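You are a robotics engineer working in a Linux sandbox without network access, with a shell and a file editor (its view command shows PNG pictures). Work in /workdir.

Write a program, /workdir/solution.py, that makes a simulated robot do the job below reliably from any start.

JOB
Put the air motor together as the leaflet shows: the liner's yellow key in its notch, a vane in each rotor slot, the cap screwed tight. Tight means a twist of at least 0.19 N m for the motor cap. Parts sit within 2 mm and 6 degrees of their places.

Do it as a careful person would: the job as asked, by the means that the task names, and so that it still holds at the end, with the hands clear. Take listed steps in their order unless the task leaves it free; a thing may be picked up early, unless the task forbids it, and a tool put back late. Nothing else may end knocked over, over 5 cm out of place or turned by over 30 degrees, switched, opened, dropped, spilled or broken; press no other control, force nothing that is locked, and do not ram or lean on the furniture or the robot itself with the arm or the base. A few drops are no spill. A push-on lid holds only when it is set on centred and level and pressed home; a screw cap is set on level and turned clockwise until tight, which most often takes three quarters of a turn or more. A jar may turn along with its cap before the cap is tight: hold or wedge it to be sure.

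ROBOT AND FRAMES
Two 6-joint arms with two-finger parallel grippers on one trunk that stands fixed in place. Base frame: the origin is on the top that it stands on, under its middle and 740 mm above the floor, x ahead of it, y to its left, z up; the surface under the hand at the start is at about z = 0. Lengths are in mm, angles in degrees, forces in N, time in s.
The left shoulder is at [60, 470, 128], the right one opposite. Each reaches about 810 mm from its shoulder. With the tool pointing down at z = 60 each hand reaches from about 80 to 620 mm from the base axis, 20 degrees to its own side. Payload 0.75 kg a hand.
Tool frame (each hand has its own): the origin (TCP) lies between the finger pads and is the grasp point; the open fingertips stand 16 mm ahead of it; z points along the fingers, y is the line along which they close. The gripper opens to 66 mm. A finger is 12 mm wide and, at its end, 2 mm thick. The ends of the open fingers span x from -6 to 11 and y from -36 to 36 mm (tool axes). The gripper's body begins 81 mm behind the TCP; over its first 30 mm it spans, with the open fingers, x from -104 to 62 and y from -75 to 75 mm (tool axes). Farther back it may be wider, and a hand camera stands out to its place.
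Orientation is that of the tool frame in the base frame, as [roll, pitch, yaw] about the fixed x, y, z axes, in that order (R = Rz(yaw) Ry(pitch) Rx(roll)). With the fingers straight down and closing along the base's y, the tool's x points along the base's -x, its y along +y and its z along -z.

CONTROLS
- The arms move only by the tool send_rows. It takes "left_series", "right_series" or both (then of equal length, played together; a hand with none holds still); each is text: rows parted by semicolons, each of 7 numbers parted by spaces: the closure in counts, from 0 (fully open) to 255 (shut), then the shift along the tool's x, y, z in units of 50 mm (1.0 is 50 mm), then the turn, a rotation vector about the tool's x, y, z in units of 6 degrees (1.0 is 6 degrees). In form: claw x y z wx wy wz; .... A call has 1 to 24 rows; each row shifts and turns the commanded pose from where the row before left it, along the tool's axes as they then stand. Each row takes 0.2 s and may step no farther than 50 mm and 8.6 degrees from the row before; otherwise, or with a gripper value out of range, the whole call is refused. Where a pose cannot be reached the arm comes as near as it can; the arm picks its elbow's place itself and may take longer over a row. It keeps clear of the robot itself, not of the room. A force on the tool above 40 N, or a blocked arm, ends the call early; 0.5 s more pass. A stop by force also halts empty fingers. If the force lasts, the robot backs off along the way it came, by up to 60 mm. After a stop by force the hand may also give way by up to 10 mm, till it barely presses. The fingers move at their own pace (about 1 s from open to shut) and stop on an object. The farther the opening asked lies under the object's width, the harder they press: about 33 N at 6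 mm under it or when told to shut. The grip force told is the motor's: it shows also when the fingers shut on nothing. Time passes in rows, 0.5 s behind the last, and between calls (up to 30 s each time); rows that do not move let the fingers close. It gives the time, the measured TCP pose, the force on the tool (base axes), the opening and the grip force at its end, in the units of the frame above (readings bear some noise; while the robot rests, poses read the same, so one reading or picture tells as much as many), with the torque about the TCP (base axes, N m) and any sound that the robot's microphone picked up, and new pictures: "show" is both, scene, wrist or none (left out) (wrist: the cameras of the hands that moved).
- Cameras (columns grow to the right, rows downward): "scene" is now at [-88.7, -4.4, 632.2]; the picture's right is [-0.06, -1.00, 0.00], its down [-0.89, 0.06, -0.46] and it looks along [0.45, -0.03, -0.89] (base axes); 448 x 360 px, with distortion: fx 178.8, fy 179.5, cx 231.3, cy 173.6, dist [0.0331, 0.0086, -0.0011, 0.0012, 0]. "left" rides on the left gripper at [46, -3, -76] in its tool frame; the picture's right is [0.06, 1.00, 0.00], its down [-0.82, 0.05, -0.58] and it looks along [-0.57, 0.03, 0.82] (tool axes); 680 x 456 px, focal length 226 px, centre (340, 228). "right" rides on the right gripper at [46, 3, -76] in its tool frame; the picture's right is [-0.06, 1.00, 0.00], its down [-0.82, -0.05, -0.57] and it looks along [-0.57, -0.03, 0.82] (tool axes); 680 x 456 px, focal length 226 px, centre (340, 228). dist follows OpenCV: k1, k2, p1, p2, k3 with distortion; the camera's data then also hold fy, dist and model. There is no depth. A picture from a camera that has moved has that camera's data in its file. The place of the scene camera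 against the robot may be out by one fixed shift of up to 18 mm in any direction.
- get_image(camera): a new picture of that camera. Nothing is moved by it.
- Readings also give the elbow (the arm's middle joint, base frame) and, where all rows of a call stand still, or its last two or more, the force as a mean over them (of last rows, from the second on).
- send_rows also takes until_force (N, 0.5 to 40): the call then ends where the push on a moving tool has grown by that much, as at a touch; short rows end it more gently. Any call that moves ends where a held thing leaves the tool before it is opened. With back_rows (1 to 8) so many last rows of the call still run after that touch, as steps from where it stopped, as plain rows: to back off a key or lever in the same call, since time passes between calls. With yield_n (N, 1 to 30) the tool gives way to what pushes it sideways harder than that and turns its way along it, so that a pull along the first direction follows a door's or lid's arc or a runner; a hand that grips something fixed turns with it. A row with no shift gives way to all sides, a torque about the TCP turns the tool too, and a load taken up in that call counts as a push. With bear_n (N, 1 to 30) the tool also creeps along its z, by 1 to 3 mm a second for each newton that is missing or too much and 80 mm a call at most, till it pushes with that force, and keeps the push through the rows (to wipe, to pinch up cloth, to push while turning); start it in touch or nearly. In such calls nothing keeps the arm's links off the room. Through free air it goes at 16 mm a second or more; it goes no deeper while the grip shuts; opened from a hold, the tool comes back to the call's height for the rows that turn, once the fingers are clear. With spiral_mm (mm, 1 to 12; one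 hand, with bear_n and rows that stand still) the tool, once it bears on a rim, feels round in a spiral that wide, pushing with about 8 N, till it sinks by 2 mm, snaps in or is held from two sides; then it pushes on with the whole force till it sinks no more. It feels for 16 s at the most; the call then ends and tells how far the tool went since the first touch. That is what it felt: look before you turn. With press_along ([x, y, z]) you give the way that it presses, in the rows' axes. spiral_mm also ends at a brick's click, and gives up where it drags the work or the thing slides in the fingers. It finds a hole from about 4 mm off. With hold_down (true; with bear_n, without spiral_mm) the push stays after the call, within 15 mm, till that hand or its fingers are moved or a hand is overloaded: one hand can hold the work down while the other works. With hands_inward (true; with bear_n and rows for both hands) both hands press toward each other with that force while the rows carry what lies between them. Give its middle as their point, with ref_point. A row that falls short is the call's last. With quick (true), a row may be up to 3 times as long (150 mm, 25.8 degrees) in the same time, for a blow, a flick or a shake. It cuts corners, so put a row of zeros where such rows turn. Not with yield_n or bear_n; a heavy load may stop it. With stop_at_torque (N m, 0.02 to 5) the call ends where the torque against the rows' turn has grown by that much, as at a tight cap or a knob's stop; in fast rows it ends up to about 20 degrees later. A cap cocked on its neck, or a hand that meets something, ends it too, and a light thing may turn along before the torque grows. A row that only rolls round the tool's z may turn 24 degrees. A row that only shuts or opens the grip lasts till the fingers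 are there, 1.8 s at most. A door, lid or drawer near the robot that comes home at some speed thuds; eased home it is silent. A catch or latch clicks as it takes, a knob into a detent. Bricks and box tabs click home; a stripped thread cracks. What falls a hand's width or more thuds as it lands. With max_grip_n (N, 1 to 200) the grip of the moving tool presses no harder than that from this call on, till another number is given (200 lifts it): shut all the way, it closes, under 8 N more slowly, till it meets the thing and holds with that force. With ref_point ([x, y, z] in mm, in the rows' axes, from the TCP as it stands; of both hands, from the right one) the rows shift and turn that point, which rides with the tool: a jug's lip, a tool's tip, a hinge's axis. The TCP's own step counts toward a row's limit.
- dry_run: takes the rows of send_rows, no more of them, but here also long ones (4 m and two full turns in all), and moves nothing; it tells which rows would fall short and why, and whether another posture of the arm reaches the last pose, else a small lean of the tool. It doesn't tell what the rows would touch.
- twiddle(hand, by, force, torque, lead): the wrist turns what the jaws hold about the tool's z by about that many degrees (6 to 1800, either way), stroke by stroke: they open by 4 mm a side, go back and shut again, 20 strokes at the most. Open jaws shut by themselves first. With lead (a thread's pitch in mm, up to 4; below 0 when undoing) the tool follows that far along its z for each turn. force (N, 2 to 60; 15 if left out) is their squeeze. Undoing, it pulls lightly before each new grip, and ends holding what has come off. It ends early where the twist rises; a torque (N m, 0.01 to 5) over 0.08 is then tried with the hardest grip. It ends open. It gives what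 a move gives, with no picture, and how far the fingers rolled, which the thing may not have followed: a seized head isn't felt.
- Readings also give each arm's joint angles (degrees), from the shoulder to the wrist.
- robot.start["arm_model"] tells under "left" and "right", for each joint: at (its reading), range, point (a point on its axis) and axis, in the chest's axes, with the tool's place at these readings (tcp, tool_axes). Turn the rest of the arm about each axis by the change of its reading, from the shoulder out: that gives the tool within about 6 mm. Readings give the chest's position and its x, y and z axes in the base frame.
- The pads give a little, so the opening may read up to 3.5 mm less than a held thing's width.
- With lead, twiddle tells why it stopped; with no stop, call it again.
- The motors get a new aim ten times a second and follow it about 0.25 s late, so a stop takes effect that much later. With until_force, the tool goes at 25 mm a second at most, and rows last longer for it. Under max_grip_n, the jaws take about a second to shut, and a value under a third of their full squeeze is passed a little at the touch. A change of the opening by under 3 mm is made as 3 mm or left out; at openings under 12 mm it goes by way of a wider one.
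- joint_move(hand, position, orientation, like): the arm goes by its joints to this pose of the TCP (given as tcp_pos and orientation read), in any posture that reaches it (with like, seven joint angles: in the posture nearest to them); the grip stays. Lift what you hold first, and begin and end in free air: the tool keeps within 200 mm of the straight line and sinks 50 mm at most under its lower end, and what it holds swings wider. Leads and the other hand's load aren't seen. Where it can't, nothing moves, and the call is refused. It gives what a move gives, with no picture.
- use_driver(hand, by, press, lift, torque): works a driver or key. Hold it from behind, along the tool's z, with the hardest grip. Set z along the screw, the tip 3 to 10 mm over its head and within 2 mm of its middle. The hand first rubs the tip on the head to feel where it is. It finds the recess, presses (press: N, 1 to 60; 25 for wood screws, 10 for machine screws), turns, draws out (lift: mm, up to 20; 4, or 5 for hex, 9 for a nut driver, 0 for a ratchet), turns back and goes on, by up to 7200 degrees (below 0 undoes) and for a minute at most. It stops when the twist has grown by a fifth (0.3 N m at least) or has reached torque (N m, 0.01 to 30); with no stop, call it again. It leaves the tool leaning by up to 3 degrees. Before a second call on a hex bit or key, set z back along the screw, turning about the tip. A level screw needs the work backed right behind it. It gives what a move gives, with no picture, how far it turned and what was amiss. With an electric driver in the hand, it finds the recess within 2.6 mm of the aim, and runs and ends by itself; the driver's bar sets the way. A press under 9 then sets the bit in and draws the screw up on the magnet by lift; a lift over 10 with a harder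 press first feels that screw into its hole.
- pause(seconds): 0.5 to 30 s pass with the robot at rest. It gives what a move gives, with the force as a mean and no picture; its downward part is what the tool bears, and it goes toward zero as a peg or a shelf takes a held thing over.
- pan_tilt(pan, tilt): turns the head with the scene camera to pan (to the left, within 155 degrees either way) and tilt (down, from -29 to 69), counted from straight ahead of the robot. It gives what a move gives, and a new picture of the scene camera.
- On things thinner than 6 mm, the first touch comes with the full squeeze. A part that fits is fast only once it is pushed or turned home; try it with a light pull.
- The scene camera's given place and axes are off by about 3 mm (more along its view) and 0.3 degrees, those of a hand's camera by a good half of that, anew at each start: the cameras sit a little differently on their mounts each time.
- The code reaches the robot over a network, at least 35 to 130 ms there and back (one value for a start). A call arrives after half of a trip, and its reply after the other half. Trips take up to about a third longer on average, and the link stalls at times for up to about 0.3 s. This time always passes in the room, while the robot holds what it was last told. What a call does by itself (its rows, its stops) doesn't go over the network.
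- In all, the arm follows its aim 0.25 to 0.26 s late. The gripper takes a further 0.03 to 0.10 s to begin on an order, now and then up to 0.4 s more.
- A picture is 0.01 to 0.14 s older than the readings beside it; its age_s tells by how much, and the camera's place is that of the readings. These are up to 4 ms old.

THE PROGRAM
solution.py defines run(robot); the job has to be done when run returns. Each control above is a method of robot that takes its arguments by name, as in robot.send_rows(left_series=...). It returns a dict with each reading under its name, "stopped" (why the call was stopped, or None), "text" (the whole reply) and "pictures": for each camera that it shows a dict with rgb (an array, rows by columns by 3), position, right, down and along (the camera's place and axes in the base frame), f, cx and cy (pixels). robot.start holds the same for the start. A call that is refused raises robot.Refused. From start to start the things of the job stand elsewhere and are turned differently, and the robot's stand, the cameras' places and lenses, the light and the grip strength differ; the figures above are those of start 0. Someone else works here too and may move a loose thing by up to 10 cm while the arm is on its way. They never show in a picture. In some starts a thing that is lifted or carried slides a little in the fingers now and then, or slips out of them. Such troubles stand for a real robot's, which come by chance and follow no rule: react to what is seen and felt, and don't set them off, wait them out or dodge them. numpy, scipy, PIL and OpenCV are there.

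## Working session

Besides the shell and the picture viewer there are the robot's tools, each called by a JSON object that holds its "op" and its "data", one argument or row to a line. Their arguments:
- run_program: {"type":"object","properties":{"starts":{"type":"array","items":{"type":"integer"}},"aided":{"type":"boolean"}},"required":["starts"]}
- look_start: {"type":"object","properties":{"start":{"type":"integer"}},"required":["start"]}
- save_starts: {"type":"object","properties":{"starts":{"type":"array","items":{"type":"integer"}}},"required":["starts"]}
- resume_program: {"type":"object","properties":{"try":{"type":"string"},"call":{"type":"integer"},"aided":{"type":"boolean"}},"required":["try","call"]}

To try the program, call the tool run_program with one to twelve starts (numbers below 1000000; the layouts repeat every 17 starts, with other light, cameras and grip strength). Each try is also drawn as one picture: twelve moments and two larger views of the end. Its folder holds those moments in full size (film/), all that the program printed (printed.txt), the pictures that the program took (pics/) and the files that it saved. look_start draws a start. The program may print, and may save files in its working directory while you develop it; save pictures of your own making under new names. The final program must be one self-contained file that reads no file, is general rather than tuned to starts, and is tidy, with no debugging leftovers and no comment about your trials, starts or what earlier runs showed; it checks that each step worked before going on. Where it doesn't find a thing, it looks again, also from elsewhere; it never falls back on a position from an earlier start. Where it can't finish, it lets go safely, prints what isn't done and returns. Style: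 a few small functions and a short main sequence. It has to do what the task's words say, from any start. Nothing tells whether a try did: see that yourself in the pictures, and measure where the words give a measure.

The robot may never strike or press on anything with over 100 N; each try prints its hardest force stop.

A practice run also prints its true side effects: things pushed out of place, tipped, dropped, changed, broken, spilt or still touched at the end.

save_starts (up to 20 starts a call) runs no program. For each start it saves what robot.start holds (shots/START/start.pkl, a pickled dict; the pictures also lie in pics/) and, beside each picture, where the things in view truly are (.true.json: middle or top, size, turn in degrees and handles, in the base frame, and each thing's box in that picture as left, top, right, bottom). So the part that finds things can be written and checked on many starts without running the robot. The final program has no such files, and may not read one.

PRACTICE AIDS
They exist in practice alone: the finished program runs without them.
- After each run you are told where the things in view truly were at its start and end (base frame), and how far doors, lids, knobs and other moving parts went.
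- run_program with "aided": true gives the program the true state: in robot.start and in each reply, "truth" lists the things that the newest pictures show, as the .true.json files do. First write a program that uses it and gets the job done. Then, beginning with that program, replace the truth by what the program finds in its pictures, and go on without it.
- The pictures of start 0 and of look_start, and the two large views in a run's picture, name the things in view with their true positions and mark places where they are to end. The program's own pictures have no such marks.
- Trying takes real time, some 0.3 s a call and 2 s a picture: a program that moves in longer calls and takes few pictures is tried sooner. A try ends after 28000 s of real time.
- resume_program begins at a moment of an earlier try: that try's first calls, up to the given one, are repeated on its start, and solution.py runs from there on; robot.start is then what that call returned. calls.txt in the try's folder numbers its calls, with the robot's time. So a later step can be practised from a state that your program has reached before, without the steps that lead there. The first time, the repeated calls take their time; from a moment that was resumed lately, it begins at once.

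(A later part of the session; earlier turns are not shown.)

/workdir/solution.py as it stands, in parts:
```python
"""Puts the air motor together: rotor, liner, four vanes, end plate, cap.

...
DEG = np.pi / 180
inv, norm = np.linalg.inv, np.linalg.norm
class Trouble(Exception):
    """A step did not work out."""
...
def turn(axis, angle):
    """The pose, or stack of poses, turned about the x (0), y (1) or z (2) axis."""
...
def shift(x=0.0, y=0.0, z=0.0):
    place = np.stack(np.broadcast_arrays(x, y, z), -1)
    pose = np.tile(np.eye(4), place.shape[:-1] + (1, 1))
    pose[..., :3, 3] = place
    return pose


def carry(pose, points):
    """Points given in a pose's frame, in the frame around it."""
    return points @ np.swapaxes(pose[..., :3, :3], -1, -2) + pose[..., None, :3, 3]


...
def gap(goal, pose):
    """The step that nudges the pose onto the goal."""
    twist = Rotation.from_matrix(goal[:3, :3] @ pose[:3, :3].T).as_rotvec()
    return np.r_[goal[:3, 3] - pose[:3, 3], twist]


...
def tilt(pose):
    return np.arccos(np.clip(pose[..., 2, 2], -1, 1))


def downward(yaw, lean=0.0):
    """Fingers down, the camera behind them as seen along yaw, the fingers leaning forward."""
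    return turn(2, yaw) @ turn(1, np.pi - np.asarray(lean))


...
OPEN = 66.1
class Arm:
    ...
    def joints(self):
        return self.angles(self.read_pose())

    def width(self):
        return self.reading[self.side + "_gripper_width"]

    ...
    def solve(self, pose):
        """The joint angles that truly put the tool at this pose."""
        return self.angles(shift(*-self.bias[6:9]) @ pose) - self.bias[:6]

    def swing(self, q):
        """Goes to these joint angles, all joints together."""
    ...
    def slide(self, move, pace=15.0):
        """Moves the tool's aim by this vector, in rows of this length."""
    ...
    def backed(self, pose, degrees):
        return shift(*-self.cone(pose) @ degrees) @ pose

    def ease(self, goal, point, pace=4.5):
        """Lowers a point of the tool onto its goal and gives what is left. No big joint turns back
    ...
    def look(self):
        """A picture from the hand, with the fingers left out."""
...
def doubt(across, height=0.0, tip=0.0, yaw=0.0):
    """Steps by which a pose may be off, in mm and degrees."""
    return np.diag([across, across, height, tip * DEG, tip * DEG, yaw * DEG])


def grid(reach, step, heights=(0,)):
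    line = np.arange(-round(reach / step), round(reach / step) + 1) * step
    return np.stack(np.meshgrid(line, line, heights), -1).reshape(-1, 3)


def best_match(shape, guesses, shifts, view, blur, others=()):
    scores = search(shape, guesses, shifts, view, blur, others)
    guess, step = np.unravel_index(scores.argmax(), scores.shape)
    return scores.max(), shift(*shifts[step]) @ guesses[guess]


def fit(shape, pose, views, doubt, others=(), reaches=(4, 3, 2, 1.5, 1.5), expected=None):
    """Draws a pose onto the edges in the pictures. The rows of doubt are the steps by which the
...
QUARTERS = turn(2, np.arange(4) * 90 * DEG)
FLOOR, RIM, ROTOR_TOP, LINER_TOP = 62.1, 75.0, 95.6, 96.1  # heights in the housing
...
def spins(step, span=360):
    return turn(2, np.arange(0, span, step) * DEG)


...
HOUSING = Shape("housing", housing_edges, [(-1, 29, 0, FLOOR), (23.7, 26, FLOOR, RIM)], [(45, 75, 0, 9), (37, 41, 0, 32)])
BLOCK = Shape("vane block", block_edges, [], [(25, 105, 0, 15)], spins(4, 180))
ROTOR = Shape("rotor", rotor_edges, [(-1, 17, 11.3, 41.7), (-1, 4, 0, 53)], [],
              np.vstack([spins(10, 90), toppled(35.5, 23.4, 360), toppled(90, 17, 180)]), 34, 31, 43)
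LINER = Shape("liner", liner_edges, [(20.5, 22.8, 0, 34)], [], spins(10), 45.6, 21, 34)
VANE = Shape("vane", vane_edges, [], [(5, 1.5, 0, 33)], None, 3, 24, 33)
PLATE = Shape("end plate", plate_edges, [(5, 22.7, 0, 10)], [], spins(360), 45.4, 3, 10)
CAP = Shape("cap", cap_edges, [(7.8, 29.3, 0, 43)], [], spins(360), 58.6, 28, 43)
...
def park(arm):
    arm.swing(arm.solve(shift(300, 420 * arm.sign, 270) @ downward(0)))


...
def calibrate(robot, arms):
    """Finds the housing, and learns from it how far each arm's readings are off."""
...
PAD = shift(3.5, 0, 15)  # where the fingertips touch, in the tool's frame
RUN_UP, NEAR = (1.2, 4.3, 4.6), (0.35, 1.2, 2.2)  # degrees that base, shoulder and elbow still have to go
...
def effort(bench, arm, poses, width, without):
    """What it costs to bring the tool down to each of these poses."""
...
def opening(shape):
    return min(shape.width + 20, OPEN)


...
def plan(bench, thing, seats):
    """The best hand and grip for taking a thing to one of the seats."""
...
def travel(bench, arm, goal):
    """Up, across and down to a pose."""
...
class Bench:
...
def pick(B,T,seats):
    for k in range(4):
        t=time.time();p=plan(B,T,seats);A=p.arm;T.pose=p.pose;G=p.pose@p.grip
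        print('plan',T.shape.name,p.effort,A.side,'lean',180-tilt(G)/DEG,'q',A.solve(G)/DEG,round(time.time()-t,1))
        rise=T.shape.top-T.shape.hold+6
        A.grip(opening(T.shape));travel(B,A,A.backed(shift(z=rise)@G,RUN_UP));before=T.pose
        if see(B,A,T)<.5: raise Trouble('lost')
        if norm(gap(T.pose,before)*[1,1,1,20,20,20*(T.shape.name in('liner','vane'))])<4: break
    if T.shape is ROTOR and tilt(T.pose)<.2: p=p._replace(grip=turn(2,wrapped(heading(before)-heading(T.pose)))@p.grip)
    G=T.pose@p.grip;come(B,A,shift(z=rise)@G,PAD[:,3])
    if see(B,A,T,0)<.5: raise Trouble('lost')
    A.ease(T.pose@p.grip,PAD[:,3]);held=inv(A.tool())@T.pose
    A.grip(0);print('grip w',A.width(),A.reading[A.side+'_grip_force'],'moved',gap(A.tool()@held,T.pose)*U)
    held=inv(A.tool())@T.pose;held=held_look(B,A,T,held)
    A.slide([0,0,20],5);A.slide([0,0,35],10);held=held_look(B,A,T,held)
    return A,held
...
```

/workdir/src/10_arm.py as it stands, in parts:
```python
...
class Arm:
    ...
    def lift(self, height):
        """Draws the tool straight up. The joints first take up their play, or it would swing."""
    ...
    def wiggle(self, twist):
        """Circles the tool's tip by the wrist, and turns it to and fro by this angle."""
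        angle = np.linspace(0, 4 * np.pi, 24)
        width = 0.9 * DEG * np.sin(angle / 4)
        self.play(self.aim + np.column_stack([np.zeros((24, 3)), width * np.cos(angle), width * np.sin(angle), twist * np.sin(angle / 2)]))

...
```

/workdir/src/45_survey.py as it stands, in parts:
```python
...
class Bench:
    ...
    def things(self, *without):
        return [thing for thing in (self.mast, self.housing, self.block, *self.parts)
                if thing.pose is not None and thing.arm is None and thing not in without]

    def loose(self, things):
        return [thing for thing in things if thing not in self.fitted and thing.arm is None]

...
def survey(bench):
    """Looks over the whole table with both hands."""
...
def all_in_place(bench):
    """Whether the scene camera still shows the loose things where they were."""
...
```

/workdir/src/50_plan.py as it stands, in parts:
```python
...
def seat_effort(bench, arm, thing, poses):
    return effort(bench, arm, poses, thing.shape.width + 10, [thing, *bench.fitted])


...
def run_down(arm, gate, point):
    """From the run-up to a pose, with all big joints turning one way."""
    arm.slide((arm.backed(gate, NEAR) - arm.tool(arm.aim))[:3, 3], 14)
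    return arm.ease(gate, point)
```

View /workdir/view/a.png

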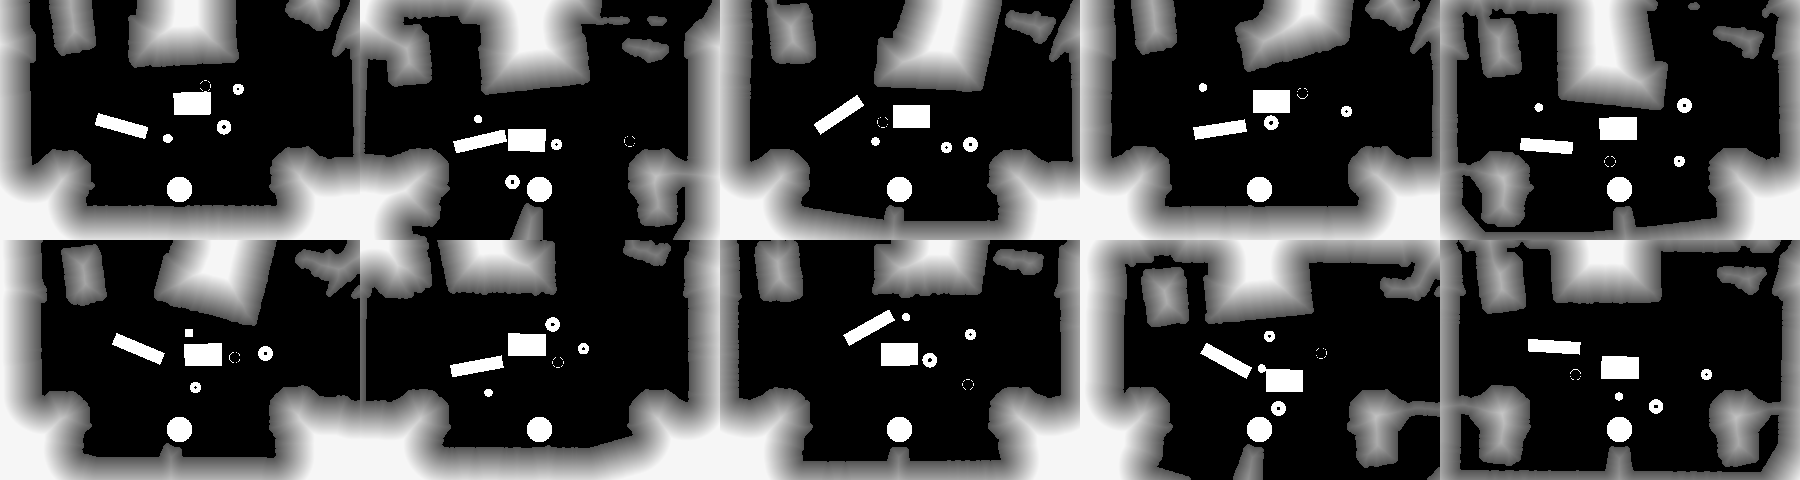

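```bash
cd /workdir && cat > src/60_work.py <<'E'
# ------------------------------------------------------------------ taking a part

def middle(thing):
    return carry(thing.pose, np.array([[0, 0, 26.5 * (thing.shape is ROTOR)]]))[0] * [1, 1, 0]


def sight_block(bench, view, reach):
    """Finds the block anew, and moves its vanes along with it."""
    block, others = bench.block, bench.things(bench.block)
    guess = best_match(BLOCK, block.pose @ turn(2, np.array([-3, 0, 3]) * DEG), grid(reach, 1.5), [view], 1.5, others)[1]
    seen = fit(BLOCK, guess, [view], doubt(3, 1.5, 0.3, 3), others)
    trace('  block', round(seen.share, 2), gap(seen.pose, block.pose) * U)
    if seen.share > 0.4:
        move = seen.pose @ inv(block.pose)
        for thing in bench.loose([block, *bench.vanes]):
            thing.pose = None if thing.pose is None else move @ thing.pose


def sight(bench, arm, thing, anew):
    """Takes a close look at a part on the table. Anew, it may lie in any way."""
    view, shape, others = arm.look(), thing.shape, bench.things(thing)
    if shape is VANE:
        sight_block(bench, view, 12 if anew else 3)
        guess = best_match(VANE, [thing.pose], grid(6 if anew else 2, 0.5), [view], 1.2, others)[1]
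        seen = fit(VANE, guess, [view], doubt(1, 0.4, 0.5, 0.5), others)
    else:
        guesses, reach = (shift(*middle(thing)) @ shape.rests, 22) if anew else ([thing.pose], 4)
        guess = best_match(shape, guesses, grid(reach, 2), [view], 2.0, others)[1]
        seen = fit(shape, guess, [view], doubt(3, 1, 3 if tilt(guess) > 0.2 else 0.3, 8), others)
    trace('  sight', shape.name, round(seen.share, 2), gap(seen.pose, thing.pose) * U, 'tilt', round(tilt(seen.pose) / DEG), shown(arm, 'sight', [(shape, seen.pose)]))
    if seen.share < 0.45:
        thing.misses.append(middle(thing))
        thing.pose = None
        raise Trouble(f"the {shape.name} is not where it was")
    thing.pose = seen.pose


def sight_held(bench, thing):
    """Finds out how the part sits in the fingers, in which it may have slid or swivelled."""
    arm, shape, others = thing.arm, thing.shape, bench.things()
    view, tool = arm.look(), arm.tool()
    expected = tool @ thing.held
    slips = tool @ PAD @ turn(1, np.arange(-24, 25, 4) * DEG) @ inv(PAD) @ thing.held
    shifts = grid(8, 1)[:, [0, 2, 1]] @ tool[:3, :3].T
    spread = np.diag([1.5, 0.5, 1.5, 1 * DEG, 3 * DEG, 2 * DEG]) @ np.kron(np.eye(2), tool[:3, :3].T)
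    seen = [fit(shape, guess, [view], spread, others) for guess in (expected, best_match(shape, slips, shifts, [view], 1.5, others)[1])]
    best = seen[int(seen[1].share > seen[0].share + 0.08)]
    trace('  held', shape.name, [round(s.share, 2) for s in seen], gap(inv(tool) @ best.pose, thing.held) * U, 'w', arm.width(), shown(arm, 'held', [(shape, best.pose)]))
    if best.share < 0.3:
        raise Trouble(f"the {shape.name} can't be made out in the fingers")
    thing.held, thing.pose = inv(tool) @ best.pose, best.pose
    return view


def holds(arm, shape):
    return -4.5 < arm.width() - shape.width < 2 and arm.width() > 0.9 and arm.claw == 255


def approach(bench, thing):
    """Brings an open hand just above a part, looking and planning until both agree."""
    clear = shift(z=thing.shape.top - thing.shape.hold + 6)
    for looks in range(5):
        _, arm, thing.pose, grip = plan(bench, thing, seats(bench, thing))
        stand = arm.backed(clear @ thing.pose @ grip, RUN_UP)
        trace(' plan', thing.shape.name, round(_, 2), arm.side, 'lean', round(180 - tilt(stand) / DEG), 'q', arm.solve(thing.pose @ grip) / DEG)
        if looks and norm(gap(stand, arm.tool(arm.aim)) * [1, 1, 0.3, 25, 25, 25]) < 4:
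            run_down(arm, clear @ thing.pose @ grip, PAD[:, 3])
            return arm, grip
        arm.grip(opening(thing.shape))
        travel(bench, arm, stand)
        sight(bench, arm, thing, anew=True)
    raise Trouble(f"the {thing.shape.name} won't show clearly")


def take(bench, thing):
    if thing.pose is None or not all_in_place(bench):
        survey(bench)
    if thing.pose is None:
        raise Trouble(f"the {thing.shape.name} was not found")
    arm, grip = approach(bench, thing)
    sight(bench, arm, thing, anew=False)
    if norm(gap(thing.pose @ grip, arm.tool())[:2]) > 3 or arm.ease(thing.pose @ grip, PAD[:, 3])[2] < -2.5:
        raise Trouble(f"the fingers did not get round the {thing.shape.name}")
    arm.grip(0)
    trace('  grip', arm.width(), arm.reading[arm.side + '_grip_force'], gap(arm.tool(), thing.pose @ grip) * U)
    if not holds(arm, thing.shape):
        raise Trouble(f"the fingers missed the {thing.shape.name}")
    held = inv(arm.tool()) @ thing.pose
    off_middle = carry(held, np.array([[0, 0, thing.shape.hold]]))[0, 1]
    thing.arm, thing.held, thing.taken_from = arm, shift(y=-off_middle) @ held, thing.pose
    arm.lift(30)
    view = sight_held(bench, thing)
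    if thing.shape is VANE:
        sight_block(bench, view, 9)


# ------------------------------------------------------------------ fitting a part

def seats(bench, thing):
    """The poses in which a part may end."""
    housing = bench.housing.pose
    if thing.shape is ROTOR:  # slots aslant to the arm that brings the vanes, so that it can lean along each
        bearing = np.arctan2(*(housing[:2, 3] - bench.arms[0].shoulder[:2])[::-1])
        slants = turn(2, bearing + np.array([38, 45, 52]) * DEG)[:, None] @ QUARTERS
        return shift(*housing[:2, 3], FLOOR - 9.8) @ slants.reshape(-1, 4, 4)
    if thing.shape is LINER:
        return housing @ shift(z=FLOOR) @ spins(360)
    if thing.shape is VANE:
        return bench.rotor.pose @ QUARTERS[bench.vanes.index(thing)] @ shift(11.9, 0, 9.8) @ spins(180)
    return housing @ shift(z=LINER_TOP if thing.shape is PLATE else RIM - 3) @ spins(15)


def sight_rotor(bench, view, *held):
    """Finds out how the rotor stands in the housing."""
    rotor, others = bench.rotor, [*bench.things(bench.rotor), *held]
    guess = best_match(ROTOR, rotor.pose @ turn(2, np.arange(-20, 21, 4) * DEG), grid(1, 1), [view], 1.2, others)[1]
    seen = fit(ROTOR, guess, [view], doubt(0.7, 0.7, 0.3, 5), others)
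    trace('  rotor', round(seen.share, 2), gap(seen.pose, rotor.pose) * U)
    if seen.share > 0.35:
        rotor.pose = seen.pose


def line_up(bench, thing):
    """Brings the held part to just above where it enters, and gives the pose it is to end in."""
    arm, above = thing.arm, shift(z=ENTRY[thing.shape.name] + 1.5)
    costs = seat_effort(bench, arm, thing, seats(bench, thing) @ inv(thing.held))
    if np.isinf(costs.min()):
        raise Trouble(f"the {thing.shape.name} can't be brought to its seat as it is held")
    for _ in range(3):
        travel(bench, arm, arm.backed(above @ seats(bench, thing)[costs.argmin()] @ inv(thing.held), RUN_UP))
        view = sight_held(bench, thing)
        if thing.shape is VANE:
            sight_rotor(bench, view, thing)
        else:
            f = fit(HOUSING, bench.housing.pose, [view], doubt(1, 1, .3, .3), [thing, *bench.fitted]); trace('  housing', round(f.share, 2), gap(f.pose, bench.housing.pose) * U)
        seat = seats(bench, thing)[costs.argmin()]
        arm.swing(arm.solve(arm.backed(above @ seat @ inv(thing.held), RUN_UP)))
        run_down(arm, above @ seat @ inv(thing.held), thing.held[:, 3])
        sight_held(bench, thing)
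        trace('  gate', gap(above @ seat, thing.pose) * U)
        if norm(gap(above @ seat, thing.pose) * [1, 1, 0, 15, 15, 15]) < 1.5:
            break
    return seat


def let_go(thing):
    arm, thing.arm = thing.arm, None
    arm.lift(0)
    arm.grip(min(thing.shape.width + 12, OPEN))
    arm.slide([0, 0, 36], 6)


def put(bench, thing):
    arm, shape = thing.arm, thing.shape
    seat = line_up(bench, thing)
    goal = shift(z=DROP.get(shape.name, 0)) @ seat @ inv(thing.held)
    for _ in range(2):
        left = arm.ease(goal, thing.held[:, 3])
        if left[2] > -3:
            break
        trace('  WIGGLE')
        arm.wiggle(8 * DEG)
    if (goal - arm.tool())[2] @ thing.held[:, 3] < -3:
        raise Trouble(f"the {shape.name} does not go in")
    let_go(thing)
    thing.pose = seat
    bench.fitted.append(thing)
    view = arm.look()
    if shape is ROTOR:
        sight_rotor(bench, view)
    f = fit(shape, thing.pose, [view], doubt(1, 3, 2, 5), bench.things(thing)); trace(' done', round(f.share, 2), gap(f.pose, seat) * U, shown(arm, 'done', [(shape, f.pose)]))
    park(arm)


def withdraw(bench):
    """After a trouble: up and clear, with a part that is still held, or else with open fingers."""
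    for arm in bench.arms:
        for thing in bench.parts:
            if thing.arm is arm and not holds(arm, thing.shape):
                thing.arm = thing.pose = None
        if all(thing.arm is not arm for thing in bench.parts) and arm.claw == 255:
            arm.grip(min(arm.width() + 14, OPEN))
        if arm.tool()[2, 3] < 160:
            arm.lift(35)
        park(arm)


def install(bench, thing):
    for _ in range(6):
        try:
            if thing.arm is None:
                take(bench, thing)
            put(bench, thing)
            return
        except Trouble as trouble:
            print(f"Trying again: {trouble}.")
            trace('TROUBLE', trouble)
            withdraw(bench)
    raise Trouble(f"the {thing.shape.name} could not be fitted")


ENTRY = {"rotor": 9.8, "liner": 33.5, "vane": 33.4, "end plate": 9.2, "cap": 34}  # above its seat
DROP = {"vane": 12, "cap": -6}


def screw_tight(bench):
    cap = bench.cap
    options = cap.pose @ shift(z=28) @ downward(np.arange(0, 360, 15) * DEG) @ shift(z=-15)
    costs = [effort(bench, arm, options, OPEN, bench.fitted) for arm in bench.arms]
    k, n = np.unravel_index(np.argmin(costs), np.shape(costs))
    arm, grip = bench.arms[k], options[n]
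    arm.grip(OPEN)
    gate = shift(z=21) @ grip
    travel(bench, arm, arm.backed(gate, RUN_UP))
    view = arm.look()
    f = fit(CAP, best_match(CAP, [cap.pose], grid(2, 1, np.arange(-8, 9)), [view], 1.5)[1], [view], doubt(1, 3, 2, 0), bench.things(cap, *bench.fitted)); trace(' cap', round(f.share, 2), gap(f.pose, cap.pose) * U, shown(arm, 'cap', [(CAP, f.pose)]))
    run_down(arm, gate, np.array([0, 0, 15, 1]))
    arm.ease(grip, np.array([0, 0, 15, 1]))
    for _ in range(3):
        reply = arm.reading = bench.robot.twiddle(hand=arm.side, by=720, force=20, torque=0.4, lead=2)
        trace(reply['text'], gap(arm.tool(), grip) * U, shown(arm, 'tw', [], True))
        if reply['stopped']:
            break
    arm.aim = arm.joints()
    arm.claw = 0
    arm.grip(OPEN)
    arm.lift(35)
    view = arm.look()
    f = fit(CAP, best_match(CAP, [cap.pose], grid(2, 1, np.arange(-12, 9)), [view], 1.5)[1], [view], doubt(1, 3, 2, 0), bench.things(cap, *bench.fitted)); trace(' cap', round(f.share, 2), gap(f.pose, cap.pose) * U, shown(arm, 'cap', [(CAP, f.pose)]))
    park(arm)


def run(robot):
    bench = Bench(robot)
    keep(bench)
    bench.housing.pose, bench.scene_offset = calibrate(robot, bench.arms)
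    for part in bench.parts:
        install(bench, part)
    screw_tight(bench)
E
cat > dev/tail.py <<'E'


# ---- development only
import pickle, time, traceback
np.set_printoptions(precision=2, suppress=True, linewidth=220)
U = np.array([1, 1, 1, 57.3, 57.3, 57.3]); LOG = []; STATE = {}
def trace(*a):
    with open('trace.txt', 'a') as f: print(STATE.get('n', 0), *a, file=f)
def keep(bench): STATE['bench'] = bench
def shown(arm, tag, items, look=False):
    if look: arm.aim = arm.joints(); r = arm.robot.get_image(camera=arm.side); t = r.get('truth', [])
    else:
        r = arm.reading; t = r.get('truth', []); B = STATE['bench']
        LOG.append([arm.side, tag, {k: v for k, v in r.items() if k != 'pictures'} | {'pictures': {arm.side: dict(r['pictures'][arm.side], rgb=cv2.imencode('.png', r['pictures'][arm.side]['rgb'])[1])}},
                    [(s.name, p) for s, p in items], [(t.shape.name, t.pose) for t in B.things()], STATE.get('n', 0)])
    key = {'rotor': 'slotted', 'vane': 'vane', 'end plate': 'plate'}.get(items[0][0].name, items[0][0].name) if items else 'cap'
    c = items[0][1][:3, 3] if items else None
    t = [x for x in t if key in x['name']]
    if items and key == 'vane': t = sorted([x for x in t if 'block' not in x['name']], key=lambda x: norm(np.array(x['centre'][:2]) - c[:2]))[:1] + [x for x in t if 'block' in x['name']]
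    return ' '.join(f"T{[int(v) for v in x['centre']]} y{x['yaw']:.0f} t{x['tilt']}" for x in t)
class Counted:
    def __init__(s, r): s.r = r; s.start = r.start; s.Refused = r.Refused
    def __getattr__(s, k):
        def call(**a):
            STATE['n'] = STATE.get('n', 0) + 1
            return getattr(s.r, k)(**a)
        return call
_run = run
def run(robot):
    t = time.time()
    try: _run(Counted(robot))
    except Exception: trace(traceback.format_exc()); raise
    finally:
        B = STATE['bench']; trace('end', round(time.time() - t))
        pickle.dump((robot.start, LOG, B.housing.pose, [(A.bias, A.mount) for A in B.arms]), open('log.pkl', 'wb'))
E
cat src/*.py dev/tail.py > solution.py && python3 -c "import solution"
```

```text
(no output)
```

{"op": "run_program", "data": {
  "starts": [3],
  "aided": true
}}

```text
start 3: the program ran to its end; ended at 675 s after 610 calls; force stops 0; side effects: none; picture: runs/019_start3/film.png
truly, at the start (base frame, mm): slotted rotor middle [165.0, 287.0, 27.0], turned -98.0 degrees; rotor vane middle [274.0, 266.0, 21.0], turned -4.0 degrees; rotor vane middle [271.0, 230.0, 21.0], turned -4.0 degrees; rotor vane middle [268.0, 194.0, 21.0], turned -4.0 degrees; cylinder liner middle [423.0, 28.0, 17.0], turned 101.0 degrees; brass end plate middle [424.0, -190.0, 5.0], turned 179.0 degrees; motor cap middle [132.0, -346.0, 22.0], turned 150.0 degrees; vane block middle [272.0, 246.0, 8.0], turned -94.0 degrees; torch middle [665.0, -470.0, 22.0], turned -105.0 degrees; leaflet middle [635.0, 95.0, 133.0], turned -86.0 degrees; notebook middle [625.0, 480.0, 7.0], turned -84.0 degrees
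truly, at the end (base frame, mm): slotted rotor middle [295.0, 0.0, 79.0], turned -104.0 degrees; brass end plate middle [295.0, 0.0, 101.0], turned -149.0 degrees; motor cap middle [295.0, 0.0, 93.0], turned -2.0 degrees; vane block middle [274.0, 248.0, 8.0], turned -94.0 degrees; notebook middle [625.0, 480.0, 7.0], turned -84.0 degrees; torch middle [665.0, -470.0, 22.0], turned -105.0 degrees
Trying again: the vane is not where it was.
```

```bash
cd /workdir && grep -v "   ease" runs/019_start3/trace.txt | cut -c1-250 | grep -v "^[0-9]*       " | head -190
```

```text
50 pick_out cap 0.93 [ 136. -346.    0.] 0 0
50 pick_out end plate 0.96 [ 425. -186.    0.] 0 0
50 pick_out vane block 0.52 [268. 213.   0.] 176 0
50 pick_out liner 0.71 [422.  31.   0.] -160 0
50 pick_out rotor 0.6 [164. 287.   0.] 80 0
50 vanes [0.04 0.68 0.57 0.61 0.67 0.02]
50  plan rotor 0.55 left lean 0 q [-60.78 -15.04 143.54  -0.05  50.48  -4.28]
54   sight rotor 0.74 [-0.79 -0.04  0.22  0.02 -0.01  2.62] tilt 0 T[165, 287, 27] y-98 t0
54  plan rotor 0.19 left lean 0 q [-60.95 -15.14 143.58  -0.02  50.55  -7.08]
60   sight rotor 0.78 [ 0.11 -0.13 -0.21 -0.1  -0.06 -0.11] tilt 0 T[165, 287, 27] y-98 t0
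66   grip 33.5 27.7 [ 0.03  0.13  0.03  0.02  0.02 -2.74]
71    slack 5 [ 0.42 -1.5   1.58 -0.22 -0.04  0.4 ]
72    lift [-0.08 -0.81  5.98 -0.14  0.02  0.4 ]
73    lift [ 0.14 -1.53 13.96 -0.14  0.02  0.3 ]
74    lift [ 0.85 -1.06 29.43 -0.14  0.02  0.3 ]
75   held rotor [np.float64(0.68), np.float64(0.65)] [ 0.08 -0.15 -0.27  0.28  0.2   0.33] w 33.5 T[166, 285, 56] y-98 t0
79   held rotor [np.float64(0.73), np.float64(0.27)] [ 0.18 -0.08  0.    0.1   0.17 -0.02] w 33.5 T[281, 6, 140] y-109 t2
79   housing 0.79 [-0.25  0.38  0.83  0.16 -0.03 -0.02]
86   held rotor [np.float64(0.76), np.float64(0.26)] [ 0.06 -0.02 -0.12  0.09 -0.02 -0.15] w 33.5 T[294, 0, 91] y-109 t1
86   gate [ 1.37 -0.69 -0.1  -0.94 -0.71 -0.14]
88   held rotor [np.float64(0.71), np.float64(0.35)] [ 0.07  0.05 -0.   -0.07  0.09  0.  ] w 33.5 T[281, 7, 123] y-109 t3
88   housing 0.79 [-0.24  0.21  0.94  0.15 -0.07  0.04]
95   held rotor [np.float64(0.75), np.float64(0.31)] [-0.02 -0.1  -0.05  0.13 -0.05  0.01] w 33.5 T[295, 0, 91] y-109 t1
95   gate [ 0.67 -0.23 -0.1  -0.72 -0.57 -0.13]
106    slack 8 [ 0.2  -0.21  5.49 -0.26  0.11 -0.2 ]
109   rotor 0.76 [ 0.04 -0.21 -0.12 -0.04 -0.04  0.48]
109  done 0.77 [ 0.12 -0.3  -0.2  -0.15 -0.14  0.48] T[295, 0, 79] y-108 t0
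112 in place [0.92 0.89 0.46 0.87]
112  plan liner 2.2 left lean 10 q [-47.63  49.6   48.67 -10.11  79.6   85.45]
116   sight liner 0.8 [-0.06 -0.18 -0.13  0.03  0.06 -7.99] tilt 0 T[423, 28, 17] y101 t0
116  plan liner 2.29 left lean 10 q [-47.61  51.21  45.65 -10.13  82.45  93.08]
122   sight liner 0.8 [-0.33  0.05 -0.32  0.09  0.01 -0.28] tilt 0 T[423, 28, 17] y101 t0
129   grip 45.4 27.2 [ 1.97 -0.3  -1.34  0.31  0.17  8.12]
138    slack 9 [ 1.51 -0.3   6.06 -0.47 -0.38 -0.1 ]
139    lift [ 0.5   0.7   7.98 -0.2  -0.22 -0.15]
140    lift [ 1.23  0.2  15.88 -0.19 -0.22 -0.25]
141    lift [ 1.28 -0.01 32.07 -0.19 -0.23 -0.14]
142   held liner [np.float64(0.71), np.float64(0.71)] [ 0.12  0.08  0.11 -0.2   0.28 -0.09] w 45.4 T[425, 26, 50] y101 t0
146   held liner [np.float64(0.84), np.float64(0.84)] [ 0.07  0.05  0.09  0.3  -0.09 -0.26] w 45.4 T[279, 11, 170] y-90 t1
146   housing 0.71 [ 0.29  0.17  0.86 -0.04  0.03 -0.04]
154   held liner [np.float64(0.75), np.float64(0.76)] [-0.01 -0.01  0.06  0.07 -0.04  0.15] w 45.4 T[293, 0, 114] y-90 t1
154   gate [ 0.34 -0.8   0.19 -0.51 -0.24  0.11]
171    slack 9 [ 0.   -0.31  5.29 -0.22 -0.04  0.17]
174  done 0.69 [-0.41 -0.25 -1.85 -2.06  1.85 -1.81] T[293, 0, 79] y-91 t0
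177 in place [0.92 0.89 0.46]
177  plan vane 0.59 left lean 0 q [-43.7   -0.09 128.03   0.03  51.   -38.66]
181   block 0.47 [ -1.08 -13.66   0.1   -0.03   0.03  -0.05]
181   sight vane 0.0 [-6.03  4.94 -0.    0.01 -0.    0.  ] tilt 0 T[274, 266, 21] y-4 t0 T[272, 246, 8] y-94 t0
181 TROUBLE the vane is not where it was
187    slack 6 [ 0.12 -0.7   2.89 -0.11 -0.09 -0.  ]
188    lift [-0.17 -0.71  8.48 -0.11 -0.09 -0.  ]
189    lift [ 0.45 -1.42 16.47 -0.11 -0.09  0.  ]
190    lift [ 0.39 -1.25 37.15 -0.1  -0.1   0.  ]
211 still cap 0.93
211 still end plate 0.97
211 still vane block 0.51
211 pick_out vane block 0.75 [272. 248.   0.] 176 0
211 vanes [0.05 0.03 0.67 0.54 0.7  0.69]
211  plan vane 0.61 left lean 0 q [-53.03   8.13 117.02   0.01  53.77 -48.05]
215   block 0.94 [-0.49  0.03 -0.65 -0.1  -0.03 -0.14]
215   sight vane 0.97 [-0.43  0.57 -0.04  0.18  0.    0.26] tilt 0 T[268, 194, 21] y-4 t0 T[272, 246, 8] y-94 t0
215  plan vane 0.24 left lean 0 q [-53.15   8.05 117.27   0.09  53.65 -48.34]
222   block 0.89 [-1.9   0.24  0.07  0.    0.    0.09]
222   sight vane 0.94 [ 1.85 -0.17 -0.03  0.11 -0.02  0.04] tilt 0 T[268, 194, 21] y-4 t0 T[272, 246, 8] y-94 t0
227   grip 2.0 27.9 [-0.24  1.29 -0.53  0.13  0.34 -0.16]
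233    slack 6 [ 1.42 -1.59  3.68 -0.11 -0.09 -0.2 ]
234    lift [ 1.02 -1.61  9.15 -0.52 -0.26 -0.2 ]
235    lift [ 1.83 -1.72 16.74 -0.52 -0.15 -0.2 ]
236    lift [ 2.05 -1.74 32.82 -0.52 -0.16 -0.2 ]
237   held vane [np.float64(0.92), np.float64(0.97)] [-0.56  0.05 -0.04 -0.13  0.14 -0.66] w 2.0 T[270, 194, 54] y-4 t0 T[272, 246, 8] y-94 t0
237   block 0.83 [ 1.68 -0.59 -0.    0.01 -0.08 -0.34]
241   held vane [np.float64(0.91), np.float64(0.96)] [ 0.2   0.07 -0.01 -0.21  0.19  0.27] w 2.0 T[283, 21, 170] y-108 t1 T[272, 246, 8] y-94 t0
241   rotor 0.76 [ 0.57  0.12  0.19 -0.06 -0.11  0.49]
249   held vane [np.float64(0.92), np.float64(0.97)] [-0.02 -0.01 -0.13  0.15 -0.09  0.51] w 2.0 T[299, 12, 115] y-108 t0 T[272, 246, 8] y-94 t0
249   gate [-0.26 -0.61 -0.9  -0.33 -0.4   0.37]
263    slack 8 [-0.28 -0.7   3.48 -0.22 -0.35 -0.1 ]
266  done 0.67 [-0.2   0.08  0.23 -0.2  -0.56  2.41] T[299, 10, 79] y-109 t0 T[272, 246, 8] y-94 t0
269 in place [0.92 0.89 0.93]
269  plan vane 0.62 left lean 0 q [-56.91  12.5  110.76   0.06  55.52 -51.57]
273   block 0.97 [ 0.34 -0.29 -0.02 -0.04  0.01  0.65]
273   sight vane 0.92 [-0.59  1.27 -0.05  0.21 -0.02  0.3 ] tilt 0 T[266, 158, 21] y-4 t0 T[272, 246, 8] y-94 t0
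273  plan vane 0.25 left lean 0 q [-56.8   12.53 110.72   0.19  55.67 -52.47]
280   block 0.89 [-1.72  0.28 -0.1  -0.    0.    0.01]
280   sight vane 0.93 [ 1.96 -0.19 -0.02 -0.04 -0.01  0.07] tilt 0 T[266, 158, 21] y-4 t0 T[272, 246, 8] y-94 t0
285   grip 2.0 28.2 [ 1.07  1.16 -0.34  0.21  0.29 -0.94]
291    slack 6 [ 0.11 -1.    3.08 -0.21 -0.08 -0.  ]
292    lift [ 0.12 -1.11  8.38 -0.2   0.02 -0.  ]
293    lift [ 0.74 -1.72 16.86 -0.21 -0.08  0.  ]
294    lift [ 0.76 -1.94 32.54 -0.21 -0.09  0.  ]
295   held vane [np.float64(0.93), np.float64(0.97)] [-0.68  0.17 -0.21  0.02  0.04 -0.2 ] w 2.0 T[267, 157, 53] y-4 t1 T[273, 247, 8] y-94 t0
295   block 0.97 [ 2.03  0.72  0.29 -0.    0.04 -0.01]
299   held vane [np.float64(0.93), np.float64(0.97)] [ 0.32 -0.02  0.01  0.07 -0.07  0.57] w 2.0 T[269, 14, 170] y-18 t1 T[273, 247, 8] y-94 t0
299   rotor 0.77 [-0.26  0.19 -0.05 -0.03 -0.06 -0.45]
307   held vane [np.float64(0.93), np.float64(0.94)] [ 0.25 -0.1  -0.07  0.59 -0.89  0.9 ] w 2.0 T[283, 4, 113] y-18 t1 T[273, 247, 8] y-94 t0
307   gate [ 0.78  0.19 -0.1   0.58  0.66  0.67]
323    slack 10 [ 0.82 -1.71  9.64 -0.83 -0.24 -0.11]
326  done 0.55 [-0.22  0.18 -0.7  -0.7  -0.4  -0.41] T[283, 4, 79] y-19 t0 T[273, 247, 8] y-94 t0
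329 in place [0.92 0.89 0.93]
329  plan vane 0.69 left lean 5 q [-45.85  -2.48 131.15   4.48  46.47 -44.04]
333   block 0.98 [ 0.54 -0.06 -0.07  0.01  0.   -0.05]
333   sight vane 0.91 [-1.21 -0.92 -0.04  0.37 -0.01  0.16] tilt 0 T[274, 266, 21] y-4 t0 T[273, 247, 8] y-94 t0
333  plan vane 0.32 left lean 5 q [-46.32  -2.24 130.89   4.88  46.81 -44.86]
339   block 0.97 [-0.19  0.1  -0.13  0.03 -0.02  0.02]
339   sight vane 0.96 [ 0.13 -0.04 -0.04 -0.12 -0.05  0.03] tilt 0 T[274, 266, 21] y-4 t0 T[273, 247, 8] y-94 t0
344   grip 2.0 28.3 [ 0.93  1.37 -0.21 -0.28  0.23 -0.15]
350    slack 6 [ 0.43 -0.69  2.68 -0.02 -0.31  0.1 ]
351    lift [ 0.92 -0.7   7.97 -0.12 -0.3   0.19]
352    lift [ 0.93 -0.62 16.05 -0.22 -0.39  0.28]
353    lift [ 1.96 -1.44 31.32 -0.12 -0.4   0.39]
354   held vane [np.float64(0.93), np.float64(0.14)] [-0.4   0.38 -0.09 -0.63  0.39 -0.2 ] w 1.8 T[276, 266, 52] y-2 t1 T[273, 248, 8] y-94 t0
354   block 0.97 [ 0.68  1.16 -0.   -0.01  0.   -0.09]
358   held vane [np.float64(0.93), np.float64(0.97)] [-0.06  0.04 -0.08  0.15 -0.03  0.71] w 2.0 T[276, 0, 171] y-107 t1 T[273, 248, 8] y-94 t0
358   rotor 0.74 [-0.17 -0.01  0.15 -0.08 -0.09  0.18]
365   held vane [np.float64(0.9), np.float64(0.93)] [ 0.23 -0.06  0.03  0.38 -0.3   0.26] w 1.8 T[291, -11, 115] y-107 t1 T[273, 248, 8] y-94 t0
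365   gate [ 0.78 -0.94 -0.5  -0.63 -0.59  0.31]
378    slack 7 [ 0.8  -0.4   3.58 -0.32 -0.    0.11]
381  done 0.62 [ 0.32  0.09 -0.   -0.19  0.72  1.04] T[292, -11, 79] y-106 t0 T[273, 248, 8] y-94 t0
384 in place [0.92 0.88 0.92]
384  plan vane 0.7 left lean 5 q [-50.87   1.7  125.98   4.86  47.79 -49.12]
388   block 0.98 [-0.4   0.09  0.06 -0.02 -0.02 -0.02]
388   sight vane 0.92 [-0.16 -0.19 -0.04  0.29 -0.01  0.19] tilt 0 T[272, 232, 21] y-4 t0 T[273, 248, 8] y-94 t0
388  plan vane 0.33 left lean 5 q [-51.11   1.79 125.87   5.12  48.04 -49.69]
394   block 0.97 [ 0.26  0.15  0.08 -0.01  0.01 -0.1 ]
394   sight vane 0.94 [-0.34 -0.13 -0.04 -0.09 -0.04  0.  ] tilt 0 T[272, 232, 21] y-4 t0 T[273, 248, 8] y-94 t0
399   grip 1.8 27.7 [ 1.59  0.33  0.18  0.07  0.04 -0.02]
404    slack 5 [ 0.9  -0.5   1.69 -0.11 -0.09  0.19]
405    lift [ 1.91 -1.4   4.3   0.11  0.09  0.31]
406    lift [ 1.42 -1.72 11.49  0.11  0.2  -0.09]
407    lift [ 1.73 -1.95 27.46  0.11  0.2  -0.09]
408   held vane [np.float64(0.94), np.float64(0.7)] [-0.25  0.56 -0.12 -0.8   0.56  0.2 ] w 1.8 T[273, 230, 48] y-2 t2 T[274, 248, 8] y-94 t0
408   block 0.96 [ 0.95 -0.11 -0.07 -0.02  0.03  0.44]
412   held vane [np.float64(0.94), np.float64(0.96)] [-0.23  0.06 -0.23 -0.2   0.28  1.21] w 1.8 T[291, 7, 170] y-16 t2 T[274, 248, 8] y-94 t0
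412   rotor 0.68 [ 0.13 -0.18  0.3  -0.15  0.04  2.19]
420   held vane [np.float64(0.91), np.float64(0.86)] [ 0.8  -0.25  0.11  0.56 -0.36  1.54] w 1.8 T[306, -2, 114] y-13 t1 T[274, 248, 8] y-94 t0
420   gate [ 1.09 -0.9   0.36  0.16  0.08  1.62]
436    slack 10 [ 0.62 -0.72 12.84 -0.85 -0.5   0.12]
439  done 0.7 [-0.22  0.27 -0.77 -0.73 -0.45 -0.05] T[306, -3, 79] y-14 t0 T[274, 248, 8] y-94 t0
442 in place [0.92 0.89 0.93]
442  plan end plate 0.58 right lean 5 q [37.49 26.14 93.75 -0.8  56.42  7.31]
446   sight end plate 0.87 [ 0.81  0.95 -1.95 -0.02  0.04  0.01] tilt 0 T[424, -190, 5] y179 t0
446  plan end plate 0.2 right lean 5 q [37.52 26.56 93.46 -0.79 56.34  7.32]
453   sight end plate 0.9 [-0.1   0.58 -0.53 -0.06  0.1   0.01] tilt 0 T[424, -190, 5] y179 t0
458   grip 45.2 27.7 [-1.41 -0.04 -2.21 -0.29  0.51 -0.13]
466    slack 8 [ 1.92  1.24  5.74  0.31 -0.52  0.1 ]
467    lift [ 1.06  0.56 10.04  0.26 -0.43  0.1 ]
468    lift [ 1.31  0.5  17.52  0.12 -0.39 -0.01]
469    lift [ 1.63  0.38 34.41  0.12 -0.4  -0.01]
470   held end plate [np.float64(0.92), np.float64(0.91)] [-0.01 -0.08 -0.2  -0.2   1.18  0.08] w 45.2 T[425, -188, 40] y179 t1
474   held end plate [np.float64(0.87), np.float64(0.79)] [-0.04  0.01  0.08 -0.29  0.09  0.11] w 45.2 T[299, -16, 168] y-150 t0
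474   housing 0.71 [-0.39 -0.31  0.26  0.14  0.19 -0.06]
481   held end plate [np.float64(0.91), np.float64(0.74)] [ 0.22  0.04 -0.29 -0.1   0.25  0.04] w 45.2 T[294, 0, 113] y-150 t1
481   gate [ 0.26  0.31 -0.75  0.79 -0.78  0.12]
491    slack 7 [ 0.6   1.13  3.63  0.31 -0.27 -0.11]
494  done 0.83 [ 0.67 -0.69 -0.14  0.08  1.23  0.01] T[295, 0, 101] y-149 t0
497 in place [0.91 0.93]
497  plan cap 0.58 right lean 5 q [ 57.76 -34.51 157.92   0.25  52.85  -2.99]
501   sight cap 0.87 [ 0.09  0.68 -0.14 -0.06  0.11 -0.01] tilt 0 T[132, -346, 22] y150 t0
501  plan cap 0.24 right lean 5 q [ 57.77 -34.19 157.78   0.32  52.77  -3.01]
507   sight cap 0.93 [-0.31  0.22 -0.15 -0.08  0.07  0.07] tilt 0 T[132, -346, 22] y150 t0
513   grip 58.0 27.7 [ 0.21 -0.06  0.61  0.23 -0.13 -0.06]
517    slack 4 [-0.04  1.03  1.63  0.31 -0.27 -0.11]
518    lift [-0.11  0.77  6.23  0.31 -0.27 -0.11]
519    lift [ 0.35  0.93 14.82  0.31 -0.27 -0.11]
520    lift [ 0.7   2.26 30.2   0.31 -0.27 -0.11]
521   held cap [np.float64(0.9), np.float64(0.87)] [-0.63  0.09  0.18 -0.18 -0.03  0.07] w 58.0 T[133, -343, 52] y150 t0
525   held cap [np.float64(0.75), np.float64(0.74)] [ 0.24  0.11 -0.19 -0.16  0.06  0.06] w 58.0 T[296, -21, 185] y151 t1
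525   housing 0.53 [-0.41 -0.43 -0.13  0.11  0.04 -0.06]
532   held cap [np.float64(0.7), np.float64(0.61)] [ 0.87  0.12 -0.58 -0.24  0.94  0.1 ] w 58.0 T[295, 0, 130] y151 t1
532   gate [ 0.2   2.04  0.09  1.4  -1.32  0.18]
534   held cap [np.float64(0.75), np.float64(0.75)] [-0.64 -0.02  0.37  0.06 -0.8  -0.02] w 58.0 T[294, -17, 164] y152 t2
534   housing 0.51 [-0.34 -0.14 -0.14  0.1   0.02 -0.1 ]
541   held cap [np.float64(0.68), np.float64(0.68)] [ 0.44  0.01 -0.31 -0.06  0.46  0.02] w 58.0 T[295, 1, 131] y152 t1
541   gate [-0.11  0.77 -1.17  0.98 -0.74 -0.2 ]
552   WIGGLE
578    slack 19 [ 0.71 -0.3  -0.01 -0.08  0.06 -0.5 ]
581  done 0.69 [-0.28 -1.34 -1.49 -0.68  1.5  -0.01] T[295, 0, 93] y148 t0
586  cap 0.71 [-1.65  1.93 -0.48  2.23  2.24 -0.  ] T[295, 0, 93] y148 t0
599 clock: 662.4
left_tcp_pos: [291.6, -2.2, 153.5]
left_orientation: [179.9, 0.4, -59.1]
left_force: [-5.0, 10.5, -5.1]
left_torque: [-0.22, -0.09, -0.01]
left_gripper_width: 66.1
left_grip_force: 0.0
left_joint angles: [63.8, 37.0, 0.0, 48.9, 0.1, 94.5, -175.4]
left_elbow: [161.0, 265.0, 332.2]
right_tcp_pos: [294.5, -423.4, 268.2]
right_orientation: [-179.7, -2.4, -179.3]
right_force: [1.9, -1.0, 2.8]
right_torque: [0.06, 0.21, 0.01]
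```

View /workdir/runs/019_start3/film.png

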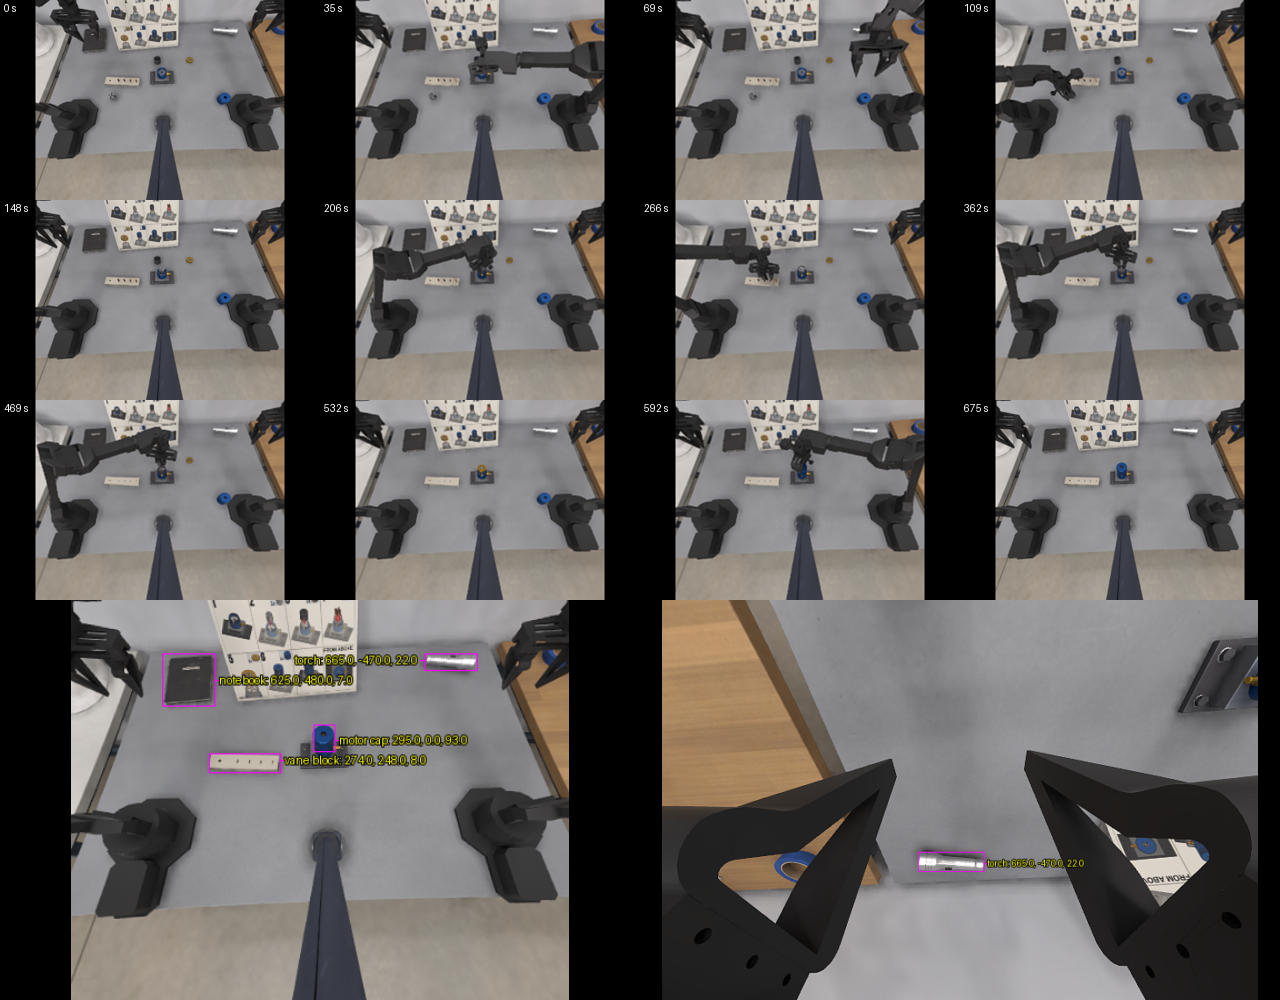

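```bash
cd /workdir && sed -n '/^541   gate/,$p' runs/019_start3/trace.txt | cut -c1-420 | grep -v "^right_\|^chest\|^head\|elbow"
```

```text
541   gate [-0.11  0.77 -1.17  0.98 -0.74 -0.2 ]
541    ease [ -0.11   0.77 -42.67] push 0.0 [1.0, -1.9, 0.8]
542    ease [  0.49  -0.47 -38.27] push 0.1 [0.2, -1.9, 1.8]
543    ease [  0.28  -0.64 -34.26] push 0.6 [2.7, 3.4, 3.5]
544    ease [  0.71  -0.6  -29.66] push 0.5 [1.9, 3.1, 2.5]
545    ease [  0.83  -0.57 -24.86] push 0.2 [1.7, 2.9, 3.6]
546    ease [  0.74  -0.43 -20.76] push 0.6 [1.9, 3.7, 2.6]
547    ease [  0.73  -0.87 -16.57] push 0.9 [2.1, 2.2, 3.4]
548    ease [  0.94  -0.73 -12.57] push 1.4 [2.0, 2.4, 4.2]
549    ease [ 1.06 -0.71 -8.87] push 2.2 [1.8, 3.3, 3.8]
550    ease [-0.23  0.65 -5.17] push 3.0 [2.6, 3.7, 12.0]
551    ease [-0.3   0.52 -5.08] push 6.2 [2.3, 3.9, 15.7]
552    ease [-0.44  0.16 -4.9 ] push 9.2 [2.4, 2.2, 16.4]
552   WIGGLE
553    ease [-0.68  0.18 -2.91] push 0.0 [-4.3, -12.4, 4.9]
554    ease [-0.54  0.24 -2.91] push 1.9 [-3.5, -8.3, 8.2]
555    ease [-0.53  0.24 -2.91] push 3.8 [1.1, -1.1, 15.2]
556    ease [-0.56  0.17 -2.81] push 5.6 [1.7, -0.8, 18.5]
557    ease [-0.79 -0.29 -2.22] push 6.8 [1.9, 0.9, 18.7]
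558    ease [-0.95 -0.72 -0.93] push 7.1 [3.1, 0.3, 18.6]
578    slack 19 [ 0.71 -0.3  -0.01 -0.08  0.06 -0.5 ]
581  done 0.69 [-0.28 -1.34 -1.49 -0.68  1.5  -0.01] T[295, 0, 93] y148 t0
586  cap 0.71 [-1.65  1.93 -0.48  2.23  2.24 -0.  ] T[295, 0, 93] y148 t0
587    ease [  6.03  -1.99 -20.95] push 0.0 [0.9, -3.2, 4.3]
588    ease [  5.12  -1.29 -15.74] push -0.7 [1.6, -3.9, 3.8]
589    ease [  2.96  -1.26 -11.15] push -0.8 [0.4, -2.3, 3.4]
590    ease [ 1.95 -0.55 -6.65] push -0.8 [1.5, -2.8, 4.7]
591    ease [ 0.48 -0.59 -1.95] push -1.2 [0.8, -3.4, 4.4]
592    ease [ 0.48 -0.49  0.15] push -2.0 [2.2, -4.1, 4.6]
592    ease [  0.48  -0.49 -20.85] push 0.0 [2.2, -4.1, 4.6]
593    ease [  0.38  -0.41 -15.95] push -0.4 [2.3, -3.8, 4.8]
594    ease [  0.27   0.01 -12.75] push 0.9 [1.7, -3.7, 4.4]
595    ease [-0.13  0.2  -7.95] push 0.6 [0.8, -3.4, 3.0]
596    ease [ 0.19 -0.04 -2.95] push 0.1 [2.1, -3.8, 4.1]
597    ease [ 0.3  -0.54 -0.76] push -0.2 [1.8, -3.8, 3.8]
599 clock: 662.4
left_tcp_pos: [291.6, -2.2, 153.5]
left_orientation: [179.9, 0.4, -59.1]
left_force: [-5.0, 10.5, -5.1]
left_torque: [-0.22, -0.09, -0.01]
left_gripper_width: 66.1
left_grip_force: 0.0
left_joint angles: [63.8, 37.0, 0.0, 48.9, 0.1, 94.5, -175.4]
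stopped: the force on the tool changed by as much as was asked; the commanded pose is now the measured one
fingers rolled: 150.0
strokes: 2 [  -1.11    1.35   37.72   -1.08    1.92 -178.42] T[295, 0, 93] y-2 t0
604    slack 4 [ 0.21 -1.4  -1.39  0.03  0.14 -0.1 ]
605    lift [ 0.22 -1.01  3.51  0.03  0.14 -0.1 ]
606    lift [ 0.32 -0.43 11.43  0.39  0.12 -0.1 ]
607    lift [ 0.05 -0.09 32.14  0.39  0.13 -0.09]
608  cap 0.69 [-0.47  1.89 -3.51  2.03  0.8   0.  ] T[295, 0, 93] y-2 t0
610 end 614
```

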